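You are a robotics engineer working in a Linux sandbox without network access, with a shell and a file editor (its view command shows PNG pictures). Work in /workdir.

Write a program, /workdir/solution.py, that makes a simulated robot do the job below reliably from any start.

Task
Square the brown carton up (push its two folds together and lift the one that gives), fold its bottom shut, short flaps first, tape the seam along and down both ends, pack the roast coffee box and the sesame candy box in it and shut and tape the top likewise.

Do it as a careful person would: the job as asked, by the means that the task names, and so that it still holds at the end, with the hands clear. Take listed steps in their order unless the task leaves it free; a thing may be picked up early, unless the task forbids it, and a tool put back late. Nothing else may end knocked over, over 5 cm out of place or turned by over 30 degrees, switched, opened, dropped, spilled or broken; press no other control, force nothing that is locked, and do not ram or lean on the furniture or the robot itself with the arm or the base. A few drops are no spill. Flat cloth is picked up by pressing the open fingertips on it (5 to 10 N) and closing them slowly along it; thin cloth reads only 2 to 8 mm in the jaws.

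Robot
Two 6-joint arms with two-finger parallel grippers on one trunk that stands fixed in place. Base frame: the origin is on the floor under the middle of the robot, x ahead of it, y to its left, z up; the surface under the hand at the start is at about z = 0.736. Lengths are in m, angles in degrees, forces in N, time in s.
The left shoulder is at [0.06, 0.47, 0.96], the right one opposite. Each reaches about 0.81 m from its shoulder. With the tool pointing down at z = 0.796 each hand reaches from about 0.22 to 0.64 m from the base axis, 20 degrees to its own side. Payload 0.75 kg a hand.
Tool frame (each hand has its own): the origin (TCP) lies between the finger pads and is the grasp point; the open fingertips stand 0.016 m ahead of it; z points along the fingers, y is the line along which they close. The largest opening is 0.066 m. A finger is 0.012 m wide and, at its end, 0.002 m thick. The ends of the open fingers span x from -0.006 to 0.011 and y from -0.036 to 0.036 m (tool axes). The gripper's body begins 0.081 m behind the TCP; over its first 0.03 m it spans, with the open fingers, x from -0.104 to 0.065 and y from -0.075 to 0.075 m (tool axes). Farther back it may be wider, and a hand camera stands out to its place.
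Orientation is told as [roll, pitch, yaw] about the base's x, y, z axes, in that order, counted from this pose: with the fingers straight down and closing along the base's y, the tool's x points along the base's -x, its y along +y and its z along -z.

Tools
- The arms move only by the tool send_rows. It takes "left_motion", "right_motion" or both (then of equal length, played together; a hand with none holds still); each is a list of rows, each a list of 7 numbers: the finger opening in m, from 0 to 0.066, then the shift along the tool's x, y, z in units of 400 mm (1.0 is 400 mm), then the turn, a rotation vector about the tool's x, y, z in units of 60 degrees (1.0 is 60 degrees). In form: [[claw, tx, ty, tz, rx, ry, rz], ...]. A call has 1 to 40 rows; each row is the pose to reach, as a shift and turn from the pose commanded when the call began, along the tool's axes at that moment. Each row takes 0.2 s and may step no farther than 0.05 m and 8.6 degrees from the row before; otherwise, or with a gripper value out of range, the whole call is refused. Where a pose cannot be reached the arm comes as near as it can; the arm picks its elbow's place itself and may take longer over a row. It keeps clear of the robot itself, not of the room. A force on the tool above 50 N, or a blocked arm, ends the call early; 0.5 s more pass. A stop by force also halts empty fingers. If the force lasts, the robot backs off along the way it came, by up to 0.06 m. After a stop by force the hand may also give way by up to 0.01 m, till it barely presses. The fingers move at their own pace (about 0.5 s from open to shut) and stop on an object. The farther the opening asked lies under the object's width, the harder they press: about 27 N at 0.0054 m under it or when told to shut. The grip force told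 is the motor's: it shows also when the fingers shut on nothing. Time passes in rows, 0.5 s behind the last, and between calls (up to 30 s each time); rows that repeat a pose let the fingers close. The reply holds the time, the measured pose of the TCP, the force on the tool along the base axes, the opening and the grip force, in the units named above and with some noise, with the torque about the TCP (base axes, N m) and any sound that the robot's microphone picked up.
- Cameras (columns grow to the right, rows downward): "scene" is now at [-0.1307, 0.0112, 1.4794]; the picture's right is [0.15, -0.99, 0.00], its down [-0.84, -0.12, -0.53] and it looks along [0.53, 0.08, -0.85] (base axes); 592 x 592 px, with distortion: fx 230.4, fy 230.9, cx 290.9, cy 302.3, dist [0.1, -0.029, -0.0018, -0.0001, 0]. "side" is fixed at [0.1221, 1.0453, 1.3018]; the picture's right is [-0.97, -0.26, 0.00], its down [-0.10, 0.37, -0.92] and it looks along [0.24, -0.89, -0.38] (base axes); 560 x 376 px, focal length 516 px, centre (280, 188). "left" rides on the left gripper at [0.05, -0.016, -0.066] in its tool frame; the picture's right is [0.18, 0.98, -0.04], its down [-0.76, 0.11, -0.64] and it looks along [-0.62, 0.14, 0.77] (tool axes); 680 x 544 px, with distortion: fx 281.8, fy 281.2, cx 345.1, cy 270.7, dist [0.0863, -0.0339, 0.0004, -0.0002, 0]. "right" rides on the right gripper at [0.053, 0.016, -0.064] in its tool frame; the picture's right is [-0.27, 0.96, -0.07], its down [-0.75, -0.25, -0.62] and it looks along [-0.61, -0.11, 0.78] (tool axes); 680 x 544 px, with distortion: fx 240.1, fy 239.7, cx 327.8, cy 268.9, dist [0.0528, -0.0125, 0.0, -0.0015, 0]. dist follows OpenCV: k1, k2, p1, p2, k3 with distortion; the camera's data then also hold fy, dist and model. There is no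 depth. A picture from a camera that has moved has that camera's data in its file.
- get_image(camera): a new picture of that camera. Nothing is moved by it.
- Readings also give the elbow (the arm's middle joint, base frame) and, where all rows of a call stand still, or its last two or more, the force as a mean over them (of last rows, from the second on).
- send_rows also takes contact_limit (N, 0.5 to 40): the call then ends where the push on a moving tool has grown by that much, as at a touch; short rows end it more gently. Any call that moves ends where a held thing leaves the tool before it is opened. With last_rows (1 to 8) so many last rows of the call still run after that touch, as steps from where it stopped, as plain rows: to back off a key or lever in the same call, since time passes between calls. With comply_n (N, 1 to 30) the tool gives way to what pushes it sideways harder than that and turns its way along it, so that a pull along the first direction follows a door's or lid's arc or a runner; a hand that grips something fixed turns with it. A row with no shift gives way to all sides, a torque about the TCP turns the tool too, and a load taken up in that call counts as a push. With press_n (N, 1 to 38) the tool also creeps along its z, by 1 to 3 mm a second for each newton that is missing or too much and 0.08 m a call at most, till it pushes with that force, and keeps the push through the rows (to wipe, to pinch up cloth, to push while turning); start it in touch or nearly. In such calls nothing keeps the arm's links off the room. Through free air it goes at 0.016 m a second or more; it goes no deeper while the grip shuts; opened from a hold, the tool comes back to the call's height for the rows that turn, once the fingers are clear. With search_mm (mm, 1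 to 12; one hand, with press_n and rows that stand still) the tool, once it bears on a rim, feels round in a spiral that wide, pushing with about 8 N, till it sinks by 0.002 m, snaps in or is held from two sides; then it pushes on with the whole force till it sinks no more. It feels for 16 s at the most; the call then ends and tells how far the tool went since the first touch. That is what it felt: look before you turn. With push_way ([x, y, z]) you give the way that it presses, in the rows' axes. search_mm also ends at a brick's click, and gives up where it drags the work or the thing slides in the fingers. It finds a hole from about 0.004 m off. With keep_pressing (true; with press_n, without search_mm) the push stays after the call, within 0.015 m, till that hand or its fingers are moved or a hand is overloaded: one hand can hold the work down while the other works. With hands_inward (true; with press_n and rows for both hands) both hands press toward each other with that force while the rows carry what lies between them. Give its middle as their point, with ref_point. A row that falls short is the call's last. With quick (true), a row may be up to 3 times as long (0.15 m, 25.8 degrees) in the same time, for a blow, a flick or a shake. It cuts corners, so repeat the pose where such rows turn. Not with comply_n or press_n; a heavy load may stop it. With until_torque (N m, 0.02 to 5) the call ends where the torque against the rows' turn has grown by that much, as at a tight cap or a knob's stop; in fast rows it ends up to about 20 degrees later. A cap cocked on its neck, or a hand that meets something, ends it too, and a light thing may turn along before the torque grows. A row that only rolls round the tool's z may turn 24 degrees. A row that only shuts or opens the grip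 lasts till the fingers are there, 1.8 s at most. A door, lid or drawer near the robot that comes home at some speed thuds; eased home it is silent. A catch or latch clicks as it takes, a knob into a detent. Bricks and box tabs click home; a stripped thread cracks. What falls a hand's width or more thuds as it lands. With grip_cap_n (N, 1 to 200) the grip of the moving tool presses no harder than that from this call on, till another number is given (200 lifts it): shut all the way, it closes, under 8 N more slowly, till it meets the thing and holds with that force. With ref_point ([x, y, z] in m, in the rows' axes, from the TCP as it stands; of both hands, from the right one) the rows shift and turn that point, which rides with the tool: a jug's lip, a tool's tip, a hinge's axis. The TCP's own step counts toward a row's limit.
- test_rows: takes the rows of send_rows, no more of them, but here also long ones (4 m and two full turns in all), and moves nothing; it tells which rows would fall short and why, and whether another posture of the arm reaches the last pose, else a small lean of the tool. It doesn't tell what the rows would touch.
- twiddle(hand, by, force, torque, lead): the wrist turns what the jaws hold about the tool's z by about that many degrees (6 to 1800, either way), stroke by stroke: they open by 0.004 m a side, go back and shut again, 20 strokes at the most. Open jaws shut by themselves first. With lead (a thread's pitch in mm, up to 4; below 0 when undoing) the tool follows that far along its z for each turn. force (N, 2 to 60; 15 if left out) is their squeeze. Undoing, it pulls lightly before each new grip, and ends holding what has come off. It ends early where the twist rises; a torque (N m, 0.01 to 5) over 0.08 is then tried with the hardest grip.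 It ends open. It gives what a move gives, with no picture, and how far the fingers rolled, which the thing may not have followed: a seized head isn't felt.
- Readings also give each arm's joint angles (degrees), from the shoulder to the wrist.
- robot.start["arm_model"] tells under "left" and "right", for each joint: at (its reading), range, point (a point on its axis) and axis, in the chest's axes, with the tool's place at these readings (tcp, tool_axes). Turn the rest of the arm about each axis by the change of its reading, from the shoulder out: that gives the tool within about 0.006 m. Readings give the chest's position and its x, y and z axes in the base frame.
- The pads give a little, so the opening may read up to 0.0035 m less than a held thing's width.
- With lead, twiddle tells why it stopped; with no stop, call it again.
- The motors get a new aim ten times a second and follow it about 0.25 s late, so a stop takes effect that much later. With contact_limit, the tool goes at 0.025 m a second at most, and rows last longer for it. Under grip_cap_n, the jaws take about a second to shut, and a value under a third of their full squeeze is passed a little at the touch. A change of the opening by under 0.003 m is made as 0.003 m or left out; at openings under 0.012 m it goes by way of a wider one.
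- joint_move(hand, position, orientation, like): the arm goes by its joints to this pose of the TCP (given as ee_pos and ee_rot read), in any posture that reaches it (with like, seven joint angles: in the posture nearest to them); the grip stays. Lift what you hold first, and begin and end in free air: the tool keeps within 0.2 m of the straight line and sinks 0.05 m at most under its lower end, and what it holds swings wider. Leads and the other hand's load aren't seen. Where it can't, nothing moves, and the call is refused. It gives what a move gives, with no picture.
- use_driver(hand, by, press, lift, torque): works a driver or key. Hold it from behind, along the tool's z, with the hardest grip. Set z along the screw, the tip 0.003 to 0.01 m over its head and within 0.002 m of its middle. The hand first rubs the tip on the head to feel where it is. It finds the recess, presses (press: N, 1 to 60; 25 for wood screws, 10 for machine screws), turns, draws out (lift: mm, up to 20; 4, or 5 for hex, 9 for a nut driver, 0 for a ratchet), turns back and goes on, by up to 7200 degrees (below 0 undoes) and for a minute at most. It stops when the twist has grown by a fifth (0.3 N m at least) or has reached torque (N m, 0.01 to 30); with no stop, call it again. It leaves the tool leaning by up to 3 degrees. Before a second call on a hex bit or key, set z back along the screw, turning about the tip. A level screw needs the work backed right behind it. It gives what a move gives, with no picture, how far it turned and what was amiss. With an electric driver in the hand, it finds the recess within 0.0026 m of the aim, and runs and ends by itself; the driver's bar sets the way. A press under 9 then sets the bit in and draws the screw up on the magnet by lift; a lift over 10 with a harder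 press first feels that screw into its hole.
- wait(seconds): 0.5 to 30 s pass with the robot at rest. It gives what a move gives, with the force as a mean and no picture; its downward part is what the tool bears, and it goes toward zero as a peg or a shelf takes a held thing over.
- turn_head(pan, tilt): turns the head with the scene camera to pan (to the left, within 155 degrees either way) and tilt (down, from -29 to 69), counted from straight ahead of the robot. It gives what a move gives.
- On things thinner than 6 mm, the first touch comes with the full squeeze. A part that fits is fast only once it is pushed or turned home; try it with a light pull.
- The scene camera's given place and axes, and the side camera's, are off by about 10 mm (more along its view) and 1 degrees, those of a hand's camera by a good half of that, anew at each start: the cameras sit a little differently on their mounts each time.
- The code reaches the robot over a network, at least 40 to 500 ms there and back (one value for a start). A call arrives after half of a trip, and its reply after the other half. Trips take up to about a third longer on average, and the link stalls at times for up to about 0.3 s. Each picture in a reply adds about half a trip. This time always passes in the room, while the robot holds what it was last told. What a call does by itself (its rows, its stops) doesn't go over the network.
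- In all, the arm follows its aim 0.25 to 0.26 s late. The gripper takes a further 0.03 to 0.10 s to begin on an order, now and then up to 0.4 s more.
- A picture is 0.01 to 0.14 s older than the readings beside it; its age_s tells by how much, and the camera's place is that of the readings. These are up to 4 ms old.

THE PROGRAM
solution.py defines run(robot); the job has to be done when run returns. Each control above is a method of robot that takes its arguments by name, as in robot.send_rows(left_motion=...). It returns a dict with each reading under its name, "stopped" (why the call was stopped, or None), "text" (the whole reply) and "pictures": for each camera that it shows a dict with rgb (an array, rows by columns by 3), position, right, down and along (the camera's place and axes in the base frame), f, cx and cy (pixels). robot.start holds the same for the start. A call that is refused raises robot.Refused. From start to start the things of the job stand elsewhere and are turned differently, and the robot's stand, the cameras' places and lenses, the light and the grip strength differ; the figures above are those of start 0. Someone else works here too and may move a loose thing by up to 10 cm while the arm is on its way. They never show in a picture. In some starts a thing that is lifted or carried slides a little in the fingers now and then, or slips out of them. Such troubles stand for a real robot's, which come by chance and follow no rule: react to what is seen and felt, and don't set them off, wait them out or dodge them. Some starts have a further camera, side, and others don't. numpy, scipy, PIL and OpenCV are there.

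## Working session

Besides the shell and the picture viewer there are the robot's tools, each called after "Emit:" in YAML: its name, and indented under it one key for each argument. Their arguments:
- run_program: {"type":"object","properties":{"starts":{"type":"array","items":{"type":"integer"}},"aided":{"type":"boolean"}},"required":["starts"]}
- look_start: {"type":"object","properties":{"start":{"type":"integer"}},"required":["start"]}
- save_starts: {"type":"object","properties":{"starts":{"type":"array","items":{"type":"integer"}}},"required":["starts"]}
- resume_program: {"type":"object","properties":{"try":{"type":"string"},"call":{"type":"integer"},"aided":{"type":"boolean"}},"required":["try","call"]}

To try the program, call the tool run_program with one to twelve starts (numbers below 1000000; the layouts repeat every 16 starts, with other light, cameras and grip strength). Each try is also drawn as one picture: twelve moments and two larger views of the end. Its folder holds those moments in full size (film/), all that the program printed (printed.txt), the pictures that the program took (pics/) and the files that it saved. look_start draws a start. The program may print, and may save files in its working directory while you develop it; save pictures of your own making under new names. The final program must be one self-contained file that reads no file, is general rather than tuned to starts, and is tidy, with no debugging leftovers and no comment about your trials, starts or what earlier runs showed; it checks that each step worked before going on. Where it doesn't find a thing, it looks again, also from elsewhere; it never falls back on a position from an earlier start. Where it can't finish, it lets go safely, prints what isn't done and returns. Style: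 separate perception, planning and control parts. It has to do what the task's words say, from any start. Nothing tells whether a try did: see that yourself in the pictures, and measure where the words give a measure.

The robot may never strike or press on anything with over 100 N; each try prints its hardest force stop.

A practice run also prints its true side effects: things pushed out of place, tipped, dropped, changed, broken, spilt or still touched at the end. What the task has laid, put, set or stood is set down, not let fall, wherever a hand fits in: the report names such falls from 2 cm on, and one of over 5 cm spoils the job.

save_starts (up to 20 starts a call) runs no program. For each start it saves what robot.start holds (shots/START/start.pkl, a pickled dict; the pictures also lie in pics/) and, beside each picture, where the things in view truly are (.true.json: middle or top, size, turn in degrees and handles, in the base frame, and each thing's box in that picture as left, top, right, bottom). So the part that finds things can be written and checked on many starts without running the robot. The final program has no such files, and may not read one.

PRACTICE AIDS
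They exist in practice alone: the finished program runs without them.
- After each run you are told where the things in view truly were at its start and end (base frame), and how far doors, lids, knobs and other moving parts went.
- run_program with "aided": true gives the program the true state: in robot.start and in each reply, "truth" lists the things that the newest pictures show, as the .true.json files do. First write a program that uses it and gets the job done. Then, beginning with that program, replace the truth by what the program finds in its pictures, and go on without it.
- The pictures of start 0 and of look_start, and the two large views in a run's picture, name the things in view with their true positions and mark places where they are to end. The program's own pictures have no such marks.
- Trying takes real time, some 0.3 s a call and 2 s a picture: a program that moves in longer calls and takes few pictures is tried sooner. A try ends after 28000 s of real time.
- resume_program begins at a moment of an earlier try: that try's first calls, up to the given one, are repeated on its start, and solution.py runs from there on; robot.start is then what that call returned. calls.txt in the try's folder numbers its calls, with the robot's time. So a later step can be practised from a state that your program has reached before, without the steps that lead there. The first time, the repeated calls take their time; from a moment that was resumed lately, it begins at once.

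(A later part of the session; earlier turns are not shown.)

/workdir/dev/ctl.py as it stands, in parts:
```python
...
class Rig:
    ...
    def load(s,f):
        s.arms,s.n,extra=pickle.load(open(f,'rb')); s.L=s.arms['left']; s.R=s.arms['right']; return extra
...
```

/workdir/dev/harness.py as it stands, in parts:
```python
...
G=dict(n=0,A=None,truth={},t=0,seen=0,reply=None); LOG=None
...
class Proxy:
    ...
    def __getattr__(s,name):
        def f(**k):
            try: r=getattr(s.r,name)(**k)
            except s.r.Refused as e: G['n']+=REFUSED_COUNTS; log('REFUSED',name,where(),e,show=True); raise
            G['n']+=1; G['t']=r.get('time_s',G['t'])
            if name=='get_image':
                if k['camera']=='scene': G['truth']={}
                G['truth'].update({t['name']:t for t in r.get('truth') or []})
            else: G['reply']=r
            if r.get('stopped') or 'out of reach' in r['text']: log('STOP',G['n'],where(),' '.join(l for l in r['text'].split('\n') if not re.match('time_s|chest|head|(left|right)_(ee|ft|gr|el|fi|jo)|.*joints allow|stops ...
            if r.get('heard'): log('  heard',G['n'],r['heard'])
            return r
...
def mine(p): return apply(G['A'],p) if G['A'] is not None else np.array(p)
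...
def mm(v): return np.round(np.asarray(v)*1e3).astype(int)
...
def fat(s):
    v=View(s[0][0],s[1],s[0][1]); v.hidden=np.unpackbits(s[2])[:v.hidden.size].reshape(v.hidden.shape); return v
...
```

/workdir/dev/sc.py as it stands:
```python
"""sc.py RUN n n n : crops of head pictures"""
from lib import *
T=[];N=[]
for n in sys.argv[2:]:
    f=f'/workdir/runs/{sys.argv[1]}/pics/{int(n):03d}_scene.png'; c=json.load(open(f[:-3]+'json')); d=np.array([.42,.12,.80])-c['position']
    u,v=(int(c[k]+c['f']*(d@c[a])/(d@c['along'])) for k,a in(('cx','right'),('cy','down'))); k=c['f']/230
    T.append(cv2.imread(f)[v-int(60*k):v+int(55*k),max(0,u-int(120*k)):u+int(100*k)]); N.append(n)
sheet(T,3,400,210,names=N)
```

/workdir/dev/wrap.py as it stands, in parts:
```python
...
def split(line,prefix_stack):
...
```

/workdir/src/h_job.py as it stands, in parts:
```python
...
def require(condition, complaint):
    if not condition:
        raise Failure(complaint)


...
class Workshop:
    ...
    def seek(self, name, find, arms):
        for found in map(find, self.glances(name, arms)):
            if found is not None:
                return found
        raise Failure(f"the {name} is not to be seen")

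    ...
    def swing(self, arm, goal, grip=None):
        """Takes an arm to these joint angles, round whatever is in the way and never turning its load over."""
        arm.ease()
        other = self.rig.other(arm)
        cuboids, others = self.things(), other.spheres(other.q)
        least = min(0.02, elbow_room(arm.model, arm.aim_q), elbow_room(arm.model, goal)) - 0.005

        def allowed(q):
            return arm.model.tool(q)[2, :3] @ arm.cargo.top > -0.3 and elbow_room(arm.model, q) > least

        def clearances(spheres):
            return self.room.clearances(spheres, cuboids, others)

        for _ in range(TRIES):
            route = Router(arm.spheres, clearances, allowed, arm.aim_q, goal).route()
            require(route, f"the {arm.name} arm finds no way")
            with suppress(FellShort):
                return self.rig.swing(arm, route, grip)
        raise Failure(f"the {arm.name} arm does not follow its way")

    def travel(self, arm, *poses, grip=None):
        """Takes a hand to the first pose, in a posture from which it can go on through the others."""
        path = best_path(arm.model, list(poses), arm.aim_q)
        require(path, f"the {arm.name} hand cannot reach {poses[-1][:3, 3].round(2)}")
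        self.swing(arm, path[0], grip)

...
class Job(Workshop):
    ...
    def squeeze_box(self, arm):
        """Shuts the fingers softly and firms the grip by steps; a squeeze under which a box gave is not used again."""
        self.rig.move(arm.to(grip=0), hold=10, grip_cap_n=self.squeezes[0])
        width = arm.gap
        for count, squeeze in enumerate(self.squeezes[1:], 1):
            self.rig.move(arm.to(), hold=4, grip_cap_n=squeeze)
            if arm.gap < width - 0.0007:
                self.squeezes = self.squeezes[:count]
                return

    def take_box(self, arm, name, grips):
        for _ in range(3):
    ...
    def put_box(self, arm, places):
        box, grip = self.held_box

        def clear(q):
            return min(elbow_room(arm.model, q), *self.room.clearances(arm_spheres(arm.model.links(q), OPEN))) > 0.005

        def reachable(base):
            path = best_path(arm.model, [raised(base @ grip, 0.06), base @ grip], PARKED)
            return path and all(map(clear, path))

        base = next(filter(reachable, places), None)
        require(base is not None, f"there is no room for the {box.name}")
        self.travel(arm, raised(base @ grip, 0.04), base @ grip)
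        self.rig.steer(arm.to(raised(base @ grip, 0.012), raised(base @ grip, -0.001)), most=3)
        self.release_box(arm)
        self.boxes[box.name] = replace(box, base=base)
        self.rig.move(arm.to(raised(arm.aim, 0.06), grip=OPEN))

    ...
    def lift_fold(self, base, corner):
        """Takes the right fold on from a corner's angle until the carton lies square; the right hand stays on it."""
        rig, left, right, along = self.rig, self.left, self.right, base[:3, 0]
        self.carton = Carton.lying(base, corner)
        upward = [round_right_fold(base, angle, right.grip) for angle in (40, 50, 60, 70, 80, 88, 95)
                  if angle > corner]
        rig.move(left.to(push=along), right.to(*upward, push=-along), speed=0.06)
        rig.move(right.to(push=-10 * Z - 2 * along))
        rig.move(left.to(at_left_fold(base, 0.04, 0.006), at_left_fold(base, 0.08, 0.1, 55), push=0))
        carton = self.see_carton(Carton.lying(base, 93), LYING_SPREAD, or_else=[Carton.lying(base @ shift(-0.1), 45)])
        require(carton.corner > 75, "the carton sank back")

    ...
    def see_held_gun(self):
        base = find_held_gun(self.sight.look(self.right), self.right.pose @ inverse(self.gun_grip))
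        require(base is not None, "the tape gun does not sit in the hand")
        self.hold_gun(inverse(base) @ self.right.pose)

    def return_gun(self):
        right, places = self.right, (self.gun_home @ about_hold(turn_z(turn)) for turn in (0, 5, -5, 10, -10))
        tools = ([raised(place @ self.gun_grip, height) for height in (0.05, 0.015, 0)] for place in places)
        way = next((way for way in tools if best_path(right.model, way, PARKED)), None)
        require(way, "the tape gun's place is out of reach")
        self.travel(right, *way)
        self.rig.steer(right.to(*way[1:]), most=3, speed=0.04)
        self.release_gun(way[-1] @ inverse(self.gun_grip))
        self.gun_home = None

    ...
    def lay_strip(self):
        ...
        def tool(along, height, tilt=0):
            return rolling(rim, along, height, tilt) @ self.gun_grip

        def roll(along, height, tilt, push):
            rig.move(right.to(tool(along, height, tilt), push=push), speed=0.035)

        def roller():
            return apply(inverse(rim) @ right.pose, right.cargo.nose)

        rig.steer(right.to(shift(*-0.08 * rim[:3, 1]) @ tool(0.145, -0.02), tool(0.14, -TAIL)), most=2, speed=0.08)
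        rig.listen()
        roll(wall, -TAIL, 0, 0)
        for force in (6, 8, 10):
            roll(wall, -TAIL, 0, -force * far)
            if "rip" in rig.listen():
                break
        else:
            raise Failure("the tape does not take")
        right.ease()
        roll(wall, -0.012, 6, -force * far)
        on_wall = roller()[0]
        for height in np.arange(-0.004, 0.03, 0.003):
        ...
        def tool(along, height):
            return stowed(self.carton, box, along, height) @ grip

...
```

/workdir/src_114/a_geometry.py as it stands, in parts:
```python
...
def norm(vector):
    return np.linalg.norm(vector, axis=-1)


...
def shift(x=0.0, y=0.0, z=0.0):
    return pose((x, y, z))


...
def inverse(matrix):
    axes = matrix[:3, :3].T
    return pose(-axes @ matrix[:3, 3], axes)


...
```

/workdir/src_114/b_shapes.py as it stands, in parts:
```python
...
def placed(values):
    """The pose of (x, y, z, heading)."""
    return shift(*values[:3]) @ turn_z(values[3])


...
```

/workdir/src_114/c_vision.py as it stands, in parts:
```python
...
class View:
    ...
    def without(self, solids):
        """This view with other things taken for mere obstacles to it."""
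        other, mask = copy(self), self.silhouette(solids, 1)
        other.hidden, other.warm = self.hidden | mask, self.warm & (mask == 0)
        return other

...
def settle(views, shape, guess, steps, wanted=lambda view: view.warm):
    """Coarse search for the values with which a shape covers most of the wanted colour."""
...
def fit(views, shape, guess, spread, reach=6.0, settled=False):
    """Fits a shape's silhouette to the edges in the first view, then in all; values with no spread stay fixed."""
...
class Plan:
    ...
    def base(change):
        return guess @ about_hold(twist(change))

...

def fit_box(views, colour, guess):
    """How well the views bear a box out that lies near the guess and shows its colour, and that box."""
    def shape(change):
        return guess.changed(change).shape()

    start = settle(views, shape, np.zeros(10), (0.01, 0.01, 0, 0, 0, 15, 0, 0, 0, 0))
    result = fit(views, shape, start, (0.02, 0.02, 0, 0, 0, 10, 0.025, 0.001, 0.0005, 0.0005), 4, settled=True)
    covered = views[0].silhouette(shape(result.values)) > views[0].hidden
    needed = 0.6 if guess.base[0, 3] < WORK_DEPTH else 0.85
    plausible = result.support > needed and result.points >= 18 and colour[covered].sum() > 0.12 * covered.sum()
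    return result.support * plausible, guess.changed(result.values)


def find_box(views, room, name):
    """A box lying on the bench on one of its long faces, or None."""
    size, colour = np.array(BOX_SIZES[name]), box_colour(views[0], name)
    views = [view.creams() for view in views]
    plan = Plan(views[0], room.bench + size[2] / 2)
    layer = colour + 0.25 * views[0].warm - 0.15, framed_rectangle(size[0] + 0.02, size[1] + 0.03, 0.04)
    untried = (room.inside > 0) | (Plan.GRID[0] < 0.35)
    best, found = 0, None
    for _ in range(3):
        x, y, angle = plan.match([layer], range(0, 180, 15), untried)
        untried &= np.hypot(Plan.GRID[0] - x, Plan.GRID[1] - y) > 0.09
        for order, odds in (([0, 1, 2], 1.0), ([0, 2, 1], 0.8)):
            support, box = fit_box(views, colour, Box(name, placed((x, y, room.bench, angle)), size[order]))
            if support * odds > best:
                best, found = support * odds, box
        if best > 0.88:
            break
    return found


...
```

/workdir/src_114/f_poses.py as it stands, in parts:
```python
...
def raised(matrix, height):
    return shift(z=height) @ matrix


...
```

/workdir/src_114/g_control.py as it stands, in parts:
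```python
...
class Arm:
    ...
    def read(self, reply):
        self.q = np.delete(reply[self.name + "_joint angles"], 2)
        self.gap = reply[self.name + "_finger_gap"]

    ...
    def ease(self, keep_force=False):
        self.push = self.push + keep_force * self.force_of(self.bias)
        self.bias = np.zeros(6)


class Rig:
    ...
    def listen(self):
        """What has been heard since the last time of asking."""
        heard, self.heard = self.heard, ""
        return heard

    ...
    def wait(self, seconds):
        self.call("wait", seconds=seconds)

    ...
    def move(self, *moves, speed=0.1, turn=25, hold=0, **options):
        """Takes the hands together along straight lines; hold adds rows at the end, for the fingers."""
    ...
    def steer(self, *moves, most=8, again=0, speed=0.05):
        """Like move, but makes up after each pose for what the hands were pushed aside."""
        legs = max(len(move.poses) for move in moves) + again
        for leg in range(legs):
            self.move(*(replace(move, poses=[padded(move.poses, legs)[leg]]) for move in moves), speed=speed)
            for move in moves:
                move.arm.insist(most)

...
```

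View /tmp/m.png

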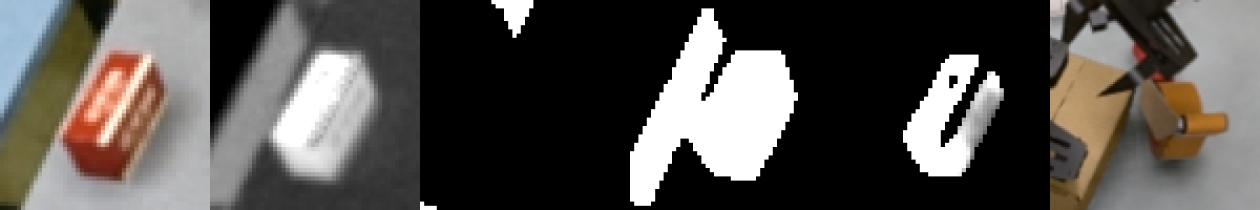

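```bash
cd /workdir; cp src/c_vision.py /tmp/c_old.py; python3 - <<'E'
p='src/c_vision.py'; s=open(p).read()
def sub(a,b):
    global s
    assert s.count(a)==1,(a,s.count(a)); s=s.replace(a,b)
sub("""    start = settle(views, shape, np.zeros(10), (0.01, 0.01, 0, 0, 0, 15, 0, 0, 0, 0))
    result = fit(views, shape, start, (0.02, 0.02, 0, 0, 0, 10, 0.025, 0.001, 0.0005, 0.0005), 4, settled=True)
""","""    def wanted(view):
        return view.warm & (distance_from_colour < view.focal[0] / 100) if view is views[0] else view.warm

    distance_from_colour = cv2.distanceTransform(np.uint8(colour < 0.3), cv2.DIST_L2, 3)
    start = settle(views, shape, np.zeros(10), (0.01, 0.01, 0, 0, 0, 15, 0, 0, 0, 0), wanted)
    result = fit(views, shape, start, (0.02, 0.02, 0, 0, 0, 10, 0.025, 0.001, 0.0005, 0.0005), 4, settled=True)
""") if 0 else None
sub('''def fit_box(views, colour, guess):
    """How well the views bear a box out that lies near the guess and shows its colour, and that box."""''','''def fit_box(views, colour, guess, doubt):
    """How well the views bear a box out that lies near the guess and shows its colour, and that box."""''')
sub("np.zeros(10), (0.01, 0.01, 0, 0, 0, 15, 0, 0, 0, 0))","np.zeros(10), doubt * np.array([0.01, 0.01, 0, 0, 0, 15, 0, 0, 0, 0]))")
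sub('''def find_box(views, room, name):
    """A box lying on the bench on one of its long faces, or None."""''','''def find_box(views, room, name, last=None):
    """A box lying on the bench on a long face, or None; it is sought by its colour, and where it was last."""''')
sub('''        for order, odds in (([0, 1, 2], 1.0), ([0, 2, 1], 0.8)):
            support, box = fit_box(views, colour, Box(name, placed((x, y, room.bench, angle)), size[order]))
            if support * odds > best:
                best, found = support * odds, box
        if best > 0.88:
            break
    return found
''','''        for doubt in (1, 0.15):
            for order, odds in (([0, 1, 2], 1.0), ([0, 2, 1], 0.8)):
                support, box = fit_box(views, colour, Box(name, placed((x, y, room.bench, angle)), size[order]), doubt)
                if support * odds > best:
                    best, found = support * odds, box
            if found:
                break
        if best > 0.88:
            break
    if last and not found:
        best, found = fit_box(views, colour, last, 0)
    return found if best else None
''')
open(p,'w').write(s)
E
sed -n 76,101p src/h_job.py; sed -n 199,214p src/h_job.py; grep -n -A7 "def tidy_up" src/h_job.py; grep -n "gun_home" src/h_job.py | cut -c1-110
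cat > /tmp/a.py <<'E'
import sys; sys.path.insert(0,'/workdir/dev')
from harness import *
import glob
n=0
for f in sorted(glob.glob('/workdir/runs/11[05]_*/v*_box.pkl')):
    d=pickle.load(open(f,'rb')); G['A']=d['A']; name=d['args'][0]; t=d['truth'].get(name)
    if d['result'] is not None: continue
    V=[fat(s).without(d['things']) for s in d['views']]; LAST.clear(); r=find_box(V[:1],d['room'],name)
    print(f[14:],len(V),r and t and mm(r.base[:3,3]+r.size[2]/2*Z-mine(t['centre'])),[round(x.support,2) for x in LAST])
E
python3 /tmp/a.py; ls runs/114_start231/pics | grep png | sort -n | sed 's/.png//; s/_scene//; s/_left/L/; s/_right/R/' | awk '$1+0>84' | tr '\n' ' '
```

```text
    def seek(self, name, find, arms):
        for found in map(find, self.glances(name, arms)):
            if found is not None:
                return found
        raise Failure(f"the {name} is not to be seen")

    def see_flat(self, *arms):
        self.flat = self.seek("carton", lambda views: find_flat_carton(views, self.room.bench, last=self.flat), arms)
        self.carton = None
        return self.flat

    def see_carton(self, guess, spread, *arms, resting=True, or_else=()):
        bench = self.room.bench if resting else None
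        carton = find_carton(self.views_of("carton", *arms), (guess, *or_else), spread, bench)
        require(carton, "the carton does not look as it should")
        self.flat, self.carton = None, carton
        return carton

    def see_box(self, name, *arms):
        self.boxes[name] = self.seek(name, lambda views: find_box(views, self.room, name), arms)
        return self.boxes[name]

    def see_gun(self, *arms):
        self.gun = self.seek("tape gun", lambda views: find_gun(views, self.room.bench, self.gun), arms)
        return self.gun

        """A calibration holds best where it was made, so it is made anew if the carton has come far since."""
        self.park(self.left, self.right)
        if not close_to(flat_middle(self.places.opening), self.calibrated_at, 0.12, 45):
            self.calibrate()
        self.choose_places()

    def choose_places(self):
        view = self.sight.look()[0]
        self.survey(view, self.flat[2, 3])
        self.see_gun()
        for name in BOX_SIZES.keys() - self.boxes.keys():
            self.see_box(name)
        self.map_room(view, self.room.bench)
        self.park(self.left, self.right)
        self.places = Places(self.room, self.right.model, self.gun)

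888:    def tidy_up(self):
889-        """Slides the gun back by as much as it had to be slid before, and takes the hands away."""
890-        if not close_to(self.gun_way_back, np.eye(4), 0.001, 1):
891-            self.gun_home, self.gun_way_back = self.gun @ self.gun_way_back, np.eye(4)
892-        self.park(self.left, self.right)
893-        self.restore_gun()
894-
895-    def clear_hand(self, arm):
161:        self.calibrated_at = self.places = self.gun_home = self.gun_grip = self.held_box = None
653:                self.gun_home, self.gun = self.gun, None
678:        right, places = self.right, (self.gun_home @ about_hold(turn_z(turn)) for turn in (0, 5, -5, 10, -
685:        self.gun_home = None
692:            if self.gun_home is None or close_to(self.see_gun(), self.gun_home, 0.018, 8):
693:                self.gun_home = None
695:            self.slide_gun(self.gun_home)
891:            self.gun_home, self.gun_way_back = self.gun @ self.gun_way_back, np.eye(4)
115_start232/v218_box.pkl 2 [4 0 0] [0.45, 0.42, 1.0, 0.6]
115_start232/v254_box.pkl 2 [4 0 0] [0.42, 0.42, 1.0, 0.6]
115_start232/v570_box.pkl 2 [ 2  1 -1] [0.43, 0.42, 1.0, 0.6]
115_start232/v600_box.pkl 2 [ 5 10 -3] [0.47, 0.6, 0.47, 0.47, 0.24, 0.11]
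115_start232/v630_box.pkl 2 [ 2  1 -1] [0.43, 0.4, 1.0, 0.62]
115_start232/v660_box.pkl 2 [ 2  1 -1] [0.42, 0.57, 1.0, 0.6]
085 086L 103 108 109R 128 130 134 135R 154 155L 171 175 193 201 204L 207L 210L 214L 217L 220L 224L 227L 232R 235R 238R 241R 245R 248R 251R 254R 258 260 262 266 268 272 273L 274R 290 301 307 311 312L 313R 324 328 329L 330R 341 344 345R 380 381L 396 419 421 424 425R 432 435 436R 480 482 485R 487 488R 491 496 500 509 514 515L 516R 527 529 533 536 537L 546 559 562L 564 567 568L 593 596L 599L 602L 604 607 608L 617 630 633L 637 638L 639R 647 650 651R 685 686L 701 723 725 728 729R 736 739 740R 784 786 789R 791 792R 
```

```bash
cd /workdir; python3 - <<'E'
p='src/c_vision.py'; s=open(p).read()
def sub(a,b):
    global s
    assert s.count(a)==1,(a,s.count(a)); s=s.replace(a,b)
a=s.index("        for doubt in (1, 0.15):"); b=s.index("    if last and not found")
s=s[:a]+'''        for doubt in (1, 0.15):
            for order, odds in (([0, 1, 2], 1.0), ([0, 2, 1], 0.8)):
                support, box = fit_box(views, colour, Box(name, placed((x, y, room.bench, angle)), size[order]), doubt)
                if support * odds > best:
                    best, found = support * odds, box
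            if best > 0.88:
                return found
'''+s[b:]
open(p,'w').write(s)
p='src/h_job.py'; s=open(p).read()
sub("        self.boxes[name] = self.seek(name, lambda views: find_box(views, self.room, name), arms)","        self.boxes[name] = self.seek(name, lambda views: find_box(views, self.room, name, self.boxes.get(name)), arms)")
sub("""inverse(self.gun_grip))
        self.gun_home = None
""","""inverse(self.gun_grip))
""")
sub("self.gun_home, 0.018, 8)","self.gun_home, 0.02, 13)")
sub("""        rig.steer(right.to(shift(*-0.08 * rim[:3, 1]) @ tool(0.145, -0.02), tool(0.14, -TAIL)), most=2, speed=0.08)
        rig.listen()
""","""        rig.listen()
        rig.steer(right.to(shift(*-0.08 * rim[:3, 1]) @ tool(0.145, -0.02), tool(0.14, -TAIL)), most=2, speed=0.08)
        require("thud" not in rig.listen(), "the tape gun has slid in the hand")
""")
open(p,'w').write(s)
E
cat > /tmp/a.py <<'E'
import sys; sys.path.insert(0,'/workdir/dev')
from harness import *
import glob
E=[]
for f in sorted(glob.glob('/workdir/runs/1[01][0235]_*/v*_box.pkl'))[int(sys.argv[1])::2]:
    d=pickle.load(open(f,'rb')); G['A']=d['A']; name=d['args'][0]; t=d['truth'].get(name)
    if not t: continue
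    V=[fat(s).without(d['things']) for s in d['views']]; LAST.clear(); r=find_box(V,d['room'],name)
    e=[np.nan if x is None else norm(x.base[:3,3]+x.size[2]/2*Z-mine(t['centre']))*1e3 for x in (d['result'],r)]; E.append(e)
    if not e[1]<e[0]+2: print(f[14:],len(V),np.round(e),[round(x.support,2) for x in LAST][:4])
print(len(E),np.nanmean(E,0),np.nanmax(E,0))
E
python3 /tmp/a.py 0 > /tmp/o0 & python3 /tmp/a.py 1; wait; cat /tmp/o0; cd dev; python3 sc.py 114_start231 108 128 134 567 593 607
```

```text
115_start232/v218_box.pkl 2 [nan  4.] [0.42, 0.41, 1.0, 0.6]
115_start232/v570_box.pkl 2 [nan  3.] [0.41, 0.43, 1.0, 0.6]
115_start232/v630_box.pkl 2 [nan  3.] [0.4, 0.43, 0.98, 0.62]
120 [3.327 3.326] [14.495 14.495]
115_start232/v254_box.pkl 2 [nan  4.] [0.42, 0.41, 0.98, 0.6]
115_start232/v600_box.pkl 2 [nan  3.] [0.44, 0.49, 1.0, 0.6]
115_start232/v660_box.pkl 2 [nan  3.] [0.42, 0.43, 1.0, 0.6]
121 [4.092 4.054] [14.478 14.478]
```

View /tmp/m.png

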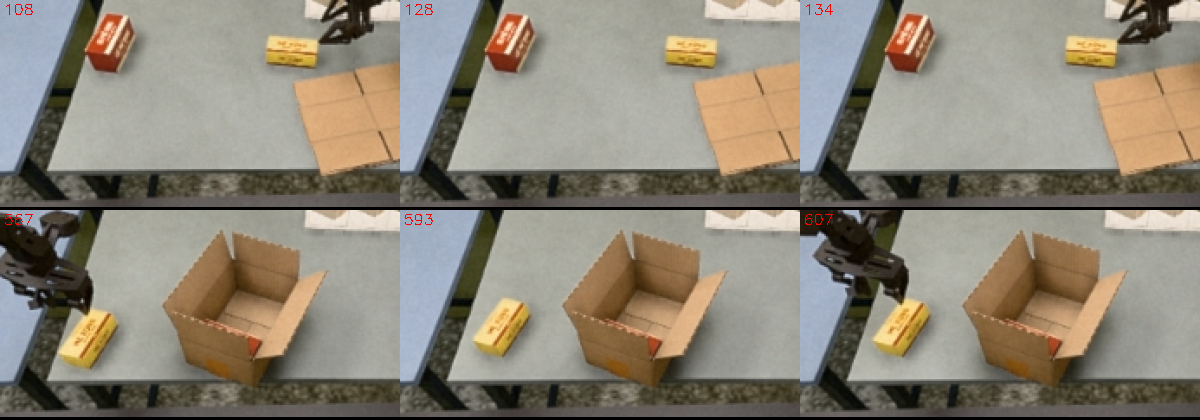

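```bash
cd /workdir; awk '$1>=528 && $1<=537' runs/115_start231/log.txt | cut -c1-140 | head -10; for f in runs/1[01]*/log.txt; do grep -A2 -E "STOP.*(take_box|lower_box|put_box).*held thing" $f | grep -o " g[0-9.]*" | tr -d '\n'; done; echo; awk '$1>=566 && $1<=593' runs/114_start231/calls.txt | awk '{printf "%s:%s:%s ", $1,$2,substr($4,1,4)}'
```

```text
  528 864s [take_box:251<pack:856] l [375 371 820] lag[-3  1 -1] F[ 0  0 -5] g52.3/9N
  530 868s [swing:132<travel:139<lower_box:836] l [444 295 902] lag[0 0 0] F[0 0 0] g11.3/0N
530 Trying again, because stopped in row 4 (left hand): the held thing left the tool; the comm
  531 869s [clear_hand:887<let_go:905] l [444 294 902] lag[0 0 0] F[0 0 0] g0.0/5N
  532 870s [clear_hand:899<let_go:905] l [431 302 970] lag[-1  1  0] F[ 0  0 -3] g0.0/5N
  533 871s [clear_hand:887<let_go:905] r [ 359 -546 1126] lag[ 0  1 -1] F[ 1  0 -2] g30.4/0N
  534 873s [clear_hand:899<let_go:905] r [ 347 -545 1192] lag[-1  2  2] F[-4  1 -4] g30.4/0N
  535 875s [swing:132<park:152<let_go:910] l [ 344  560 1122] lag[ 0  0 -1] F[ 0 -1 -3] g0.0/4N
  537 877s [swing:132<park:152<let_go:910] r [ 360 -546 1120] lag[1 2 2] F[ 4 -3  3] g30.4/0N
 g16.6 g22.9 g6.8 g13.8 g11.3
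566:913.2:wait 567:913.3:get_ 568:914.5:wait 569:914.5:get_ 570:918.3:send 571:919.4:wait 572:919.5:get_ 573:919.6:get_ 574:921.3:send 575:923.0:send 576:924.0:send 577:927.0:send 578:928.2:send 579:929.2:send 580:933.6:send 581:934.7:wait 582:934.8:get_ 583:936.0:send 584:937.5:send 585:938.9:send 586:939.9:send 587:941.1:send 588:942.1:send 589:942.9:send 590:943.6:send 591:945.0:send 592:945.8:send 593:949.2:send 
```

```bash
cd /workdir; python3 - <<'E'
p='src/h_job.py'; s=open(p).read()
a="""        arm.ease()
        self.rig.move(arm.to(arm.pose, push=0))
        if arm.holds and"""
assert s.count(a)==1
s=s.replace(a,a.replace("push=0))","push=0), hold=5 if arm.cargo.weight else 0)")); open(p,'w').write(s)
E
awk '$1>=100 && $1<=124' runs/114_start231/calls.txt | awk '{printf "%s:%s:%s ", $1,$2,substr($4,1,4)}'; dev/mk.sh "resume='115_start232/places',last='room'"
```

```text
100:160.8:send 101:162.6:send 102:163.3:send 103:165.2:send 104:166.3:send 105:167.1:join 106:171.8:send 107:172.6:join 108:173.6:wait 109:173.7:get_ 110:174.9:wait 111:175.0:get_ 112:176.2:send 113:180.8:send 114:181.9:wait 115:182.0:get_ 116:182.1:get_ 117:183.9:send 118:185.6:send 119:186.6:send 120:189.4:send 121:190.6:send 122:191.5:send 123:194.8:send 124:195.9:send 
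```

Emit:
resume_program:
  try: "115_start232"
  call: 67
  aided: true

```text
start 232: the program ran to its end; ended at 177 s after 41 calls; force stops 0; side effects: none; picture: runs/117_start232/film.png
truly, at the start (base frame, m): brown carton middle [0.355, -0.161, 0.733], turned -106.0 degrees; roast coffee box middle [0.484, 0.013, 0.759], turned -1.0 degrees; brown carton inside top [0.312, -0.149, 0.809], turned -106.0 degrees; sesame candy box middle [0.359, 0.098, 0.75], turned 5.0 degrees; brown carton back top flap middle [0.399, -0.329, 0.742], turned to 0.0 degrees (shut 90.0, open 0.0); brown carton back wall middle [0.313, -0.305, 0.742], turned to 178.0 degrees (shut 90.0, open 0.0); brown carton right top flap middle [0.385, -0.362, 0.735], turned to -0.0 degrees (shut 90.0, open 0.0); brown carton right wall middle [0.304, -0.339, 0.735], turned to 2.0 degrees (shut 90.0, open 0.0); brown carton left bottom flap middle [0.283, -0.104, 0.739], turned to 0.0 degrees (shut 90.0, open 0.0); brown carton back bottom flap middle [0.228, -0.281, 0.742], turned to 0.0 degrees (shut 90.0, open 0.0); brown carton front top flap middle [0.44, -0.185, 0.733], turned to 0.0 degrees (shut 90.0, open 0.0); brown carton right bottom flap middle [0.222, -0.315, 0.735], turned to -0.0 degrees (shut 90.0, open 0.0); brown carton left top flap middle [0.446, -0.15, 0.739], turned to 0.0 degrees (shut 90.0, open 0.0); brown carton left wall middle [0.364, -0.127, 0.739], turned to 2.0 degrees (shut 90.0, open 0.0); brown carton front bottom flap middle [0.269, -0.136, 0.733], turned to 0.0 degrees (shut 90.0, open 0.0); red tape gun middle [0.355, -0.547, 0.76], turned 5.0 degrees
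truly, at the end (base frame, m): roast coffee box middle [0.532, 0.408, 0.759], turned -8.0 degrees; brown carton inside top [0.312, -0.149, 0.809], turned -106.0 degrees; sesame candy box middle [0.337, 0.408, 0.75], turned -13.0 degrees; paper paste jar middle [0.761, 0.367, 0.766], turned -124.0 degrees; red tape gun middle [0.355, -0.547, 0.76], turned 5.0 degrees; brown carton right top flap middle [0.385, -0.362, 0.735], turned to -0.0 degrees (shut 90.0, open 0.0); brown carton back top flap middle [0.399, -0.329, 0.742], turned to 0.0 degrees (shut 90.0, open 0.0); brown carton right wall middle [0.304, -0.339, 0.735], turned to 2.0 degrees (shut 90.0, open 0.0)
truly, parts that move: brown carton back top flap turns from 90 (shut) to 0 (open) degrees: 0 at the start, 0 to 0 on the way, 0 at the end; brown carton back wall turns from 90 (shut) to 0 (open) degrees: 178 at the start, 178 to 178 on the way, 178 at the end; brown carton right top flap turns from 90 (shut) to 0 (open) degrees: -0 at the start, -0 to -0 on the way, -0 at the end; brown carton right wall turns from 90 (shut) to 0 (open) degrees: 2 at the start, 2 to 2 on the way, 2 at the end; brown carton left bottom flap turns from 90 (shut) to 0 (open) degrees: 0 at the start, 0 to 0 on the way, 0 at the end; brown carton back bottom flap turns from 90 (shut) to 0 (open) degrees: 0 at the start, 0 to 0 on the way, 0 at the end; brown carton front top flap turns from 90 (shut) to 0 (open) degrees: 0 at the start, 0 to 0 on the way, 0 at the end; brown carton right bottom flap turns from 90 (shut) to 0 (open) degrees: -0 at the start, -0 to -0 on the way, -0 at the end
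resumed dq [np.float64(0.0), np.float64(0.0)]
reached room 108 176.9
```

```bash
cd /workdir; grep -E "squeeze_box|release_box:26[0-9]" runs/117_start232/log.txt | grep -o " g[0-9./N]*" | tr -d '\n'; echo; awk '$1>=88 && $1<=100' runs/114_start231/calls.txt | awk '{printf "%s:%s:%s ", $1,$2,substr($4,1,4)}'; cat > solution.py <<'E'
def run(robot):
    print([l for l in robot.wait(seconds=0.5)['text'].split('\n') if 'stop' in l])
E
```

```text
 g45.4/6N g44.0/7N g43.5/7N g57.5/0N g57.5/0N g47.0/5N g47.2/6N g61.0/0N g61.0/0N
88:142.5:send 89:147.2:send 90:148.3:wait 91:148.3:get_ 92:148.5:get_ 93:150.1:send 94:151.8:send 95:152.9:send 96:155.7:send 97:156.9:send 98:158.7:send 99:160.0:send 100:160.8:send 
```

Emit:
resume_program:
  try: "114_start231"
  call: 108
  aided: true

```text
start 231: the program ran to its end; ended at 175 s after 1 calls; force stops 0; side effects: none; picture: runs/118_start231/film.png
truly, at the start (base frame, m): brown carton middle [0.405, -0.184, 0.744], turned -79.0 degrees; roast coffee box middle [0.41, 0.041, 0.774], turned -62.0 degrees; brown carton inside top [0.361, -0.193, 0.821], turned -79.0 degrees; sesame candy box middle [0.589, -0.058, 0.764], turned -98.0 degrees; brown carton back wall middle [0.433, -0.332, 0.753], turned to 178.0 degrees (shut 90.0, open 0.0); brown carton back bottom flap middle [0.346, -0.348, 0.753], turned to 0.0 degrees (shut 90.0, open 0.0); brown carton back top flap middle [0.52, -0.315, 0.753], turned to 0.0 degrees (shut 90.0, open 0.0); brown carton front bottom flap middle [0.318, -0.201, 0.744], turned to 0.0 degrees (shut 90.0, open 0.0); brown carton left wall middle [0.398, -0.15, 0.751], turned to 2.0 degrees (shut 90.0, open 0.0); brown carton left bottom flap middle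 [0.315, -0.166, 0.751], turned to 0.0 degrees (shut 90.0, open 0.0); brown carton left top flap middle [0.482, -0.134, 0.751], turned to 0.0 degrees (shut 90.0, open 0.0); brown carton front top flap middle [0.492, -0.168, 0.744], turned to 0.0 degrees (shut 90.0, open 0.0); red tape gun middle [0.482, -0.599, 0.771], turned -38.0 degrees
truly, at the end (base frame, m): brown carton middle [0.405, -0.184, 0.744], turned -79.0 degrees; roast coffee box middle [0.613, 0.368, 0.774], turned -10.0 degrees; brown carton inside top [0.361, -0.193, 0.821], turned -79.0 degrees; sesame candy box middle [0.589, -0.056, 0.764], turned -98.0 degrees; red tape gun middle [0.482, -0.599, 0.771], turned -38.0 degrees; brown carton right bottom flap middle [0.356, -0.382, 0.747], turned to -0.0 degrees (shut 90.0, open 0.0); brown carton back bottom flap middle [0.346, -0.348, 0.753], turned to 0.0 degrees (shut 90.0, open 0.0); brown carton right wall middle [0.44, -0.366, 0.747], turned to 2.0 degrees (shut 90.0, open 0.0); brown carton back wall middle [0.433, -0.332, 0.753], turned to 178.0 degrees (shut 90.0, open 0.0)
truly, parts that move: brown carton back wall turns from 90 (shut) to 0 (open) degrees: 178 at the start, 178 to 178 on the way, 178 at the end; brown carton back bottom flap turns from 90 (shut) to 0 (open) degrees: 0 at the start, 0 to 0 on the way, 0 at the end; brown carton back top flap turns from 90 (shut) to 0 (open) degrees: 0 at the start, 0 to 0 on the way, 0 at the end; brown carton front bottom flap turns from 90 (shut) to 0 (open) degrees: 0 at the start, 0 to 0 on the way, 0 at the end; brown carton left wall turns from 90 (shut) to 0 (open) degrees: 2 at the start, 2 to 2 on the way, 2 at the end; brown carton left bottom flap turns from 90 (shut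) to 0 (open) degrees: 0 at the start, 0 to 0 on the way, 0 at the end; brown carton left top flap turns from 90 (shut) to 0 (open) degrees: 0 at the start, 0 to 0 on the way, 0 at the end; brown carton front top flap turns from 90 (shut) to 0 (open) degrees: 0 at the start, 0 to 0 on the way, 0 at the end
[]
```

```bash
cd /workdir; python3 - <<'E'
p='src/h_job.py'; s=open(p).read()
a="""                self.squeezes = self.squeezes[:count]
                return
"""
assert s.count(a)==1
s=s.replace(a,"""                self.squeezes = self.squeezes[:count]
                self.rig.move(arm.to(grip=min(OPEN, width + 0.008)), hold=2)
                return self.squeeze_box(arm)
"""); open(p,'w').write(s)
import glob
r='runs/114_start231'
P=sorted(int(f.split('/')[-1].split('_')[0]) for f in glob.glob(r+'/pics/*.png')); P=[p for p in P if p]
C=[l.split() for l in open(r+'/calls.txt')]; g=[int(c[0]) for c in C if c[3]=='get_image']; M=dict(zip(P,g)); print(len(P),len(g),M[568],M[593])
print(*[f'{c[0]}:{float(c[1])-float(b[1]):.1f}{c[3][0]}' for b,c in zip(C,C[1:]) if M[568]<int(c[0])<M[593]])
E
dev/build.sh
```

```text
137 137 533 558
534:1.7s 535:1.7s 536:1.0s 537:2.8s 538:1.2s 539:1.0s 540:2.1s 541:0.9s 542:0.8s 543:1.1s 544:1.9s 545:0.8j 546:1.1s 547:1.1s 548:0.7s 549:0.8s 550:1.8s 551:0.8s 552:1.7s 553:2.5s 554:0.8j 555:1.2s 556:0.8j 557:1.1w
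  2659  14469 126031 /workdir/solution.py
```

```bash
cd /workdir; python3 - <<'E'
p='src/h_job.py'; s=open(p).read()
def sub(a,b):
    global s
    assert s.count(a)==1,(a,s.count(a)); s=s.replace(a,b)
a="        self.travel(arm, raised(base @ grip, 0.04), base @ grip)\n"; sub(a,a+'        require(arm.holds, f"the {box.name} has left the fingers")\n')
a="        self.travel(right, *way)\n"; sub(a,a+'        require(right.holds, "the tape gun has left the fingers")\n')
open(p,'w').write(s)
E
dev/build.sh; awk 'length>120' solution.py | wc -l; cp -r src src_119
```

```text
  2661  14484 126164 /workdir/solution.py
0
```

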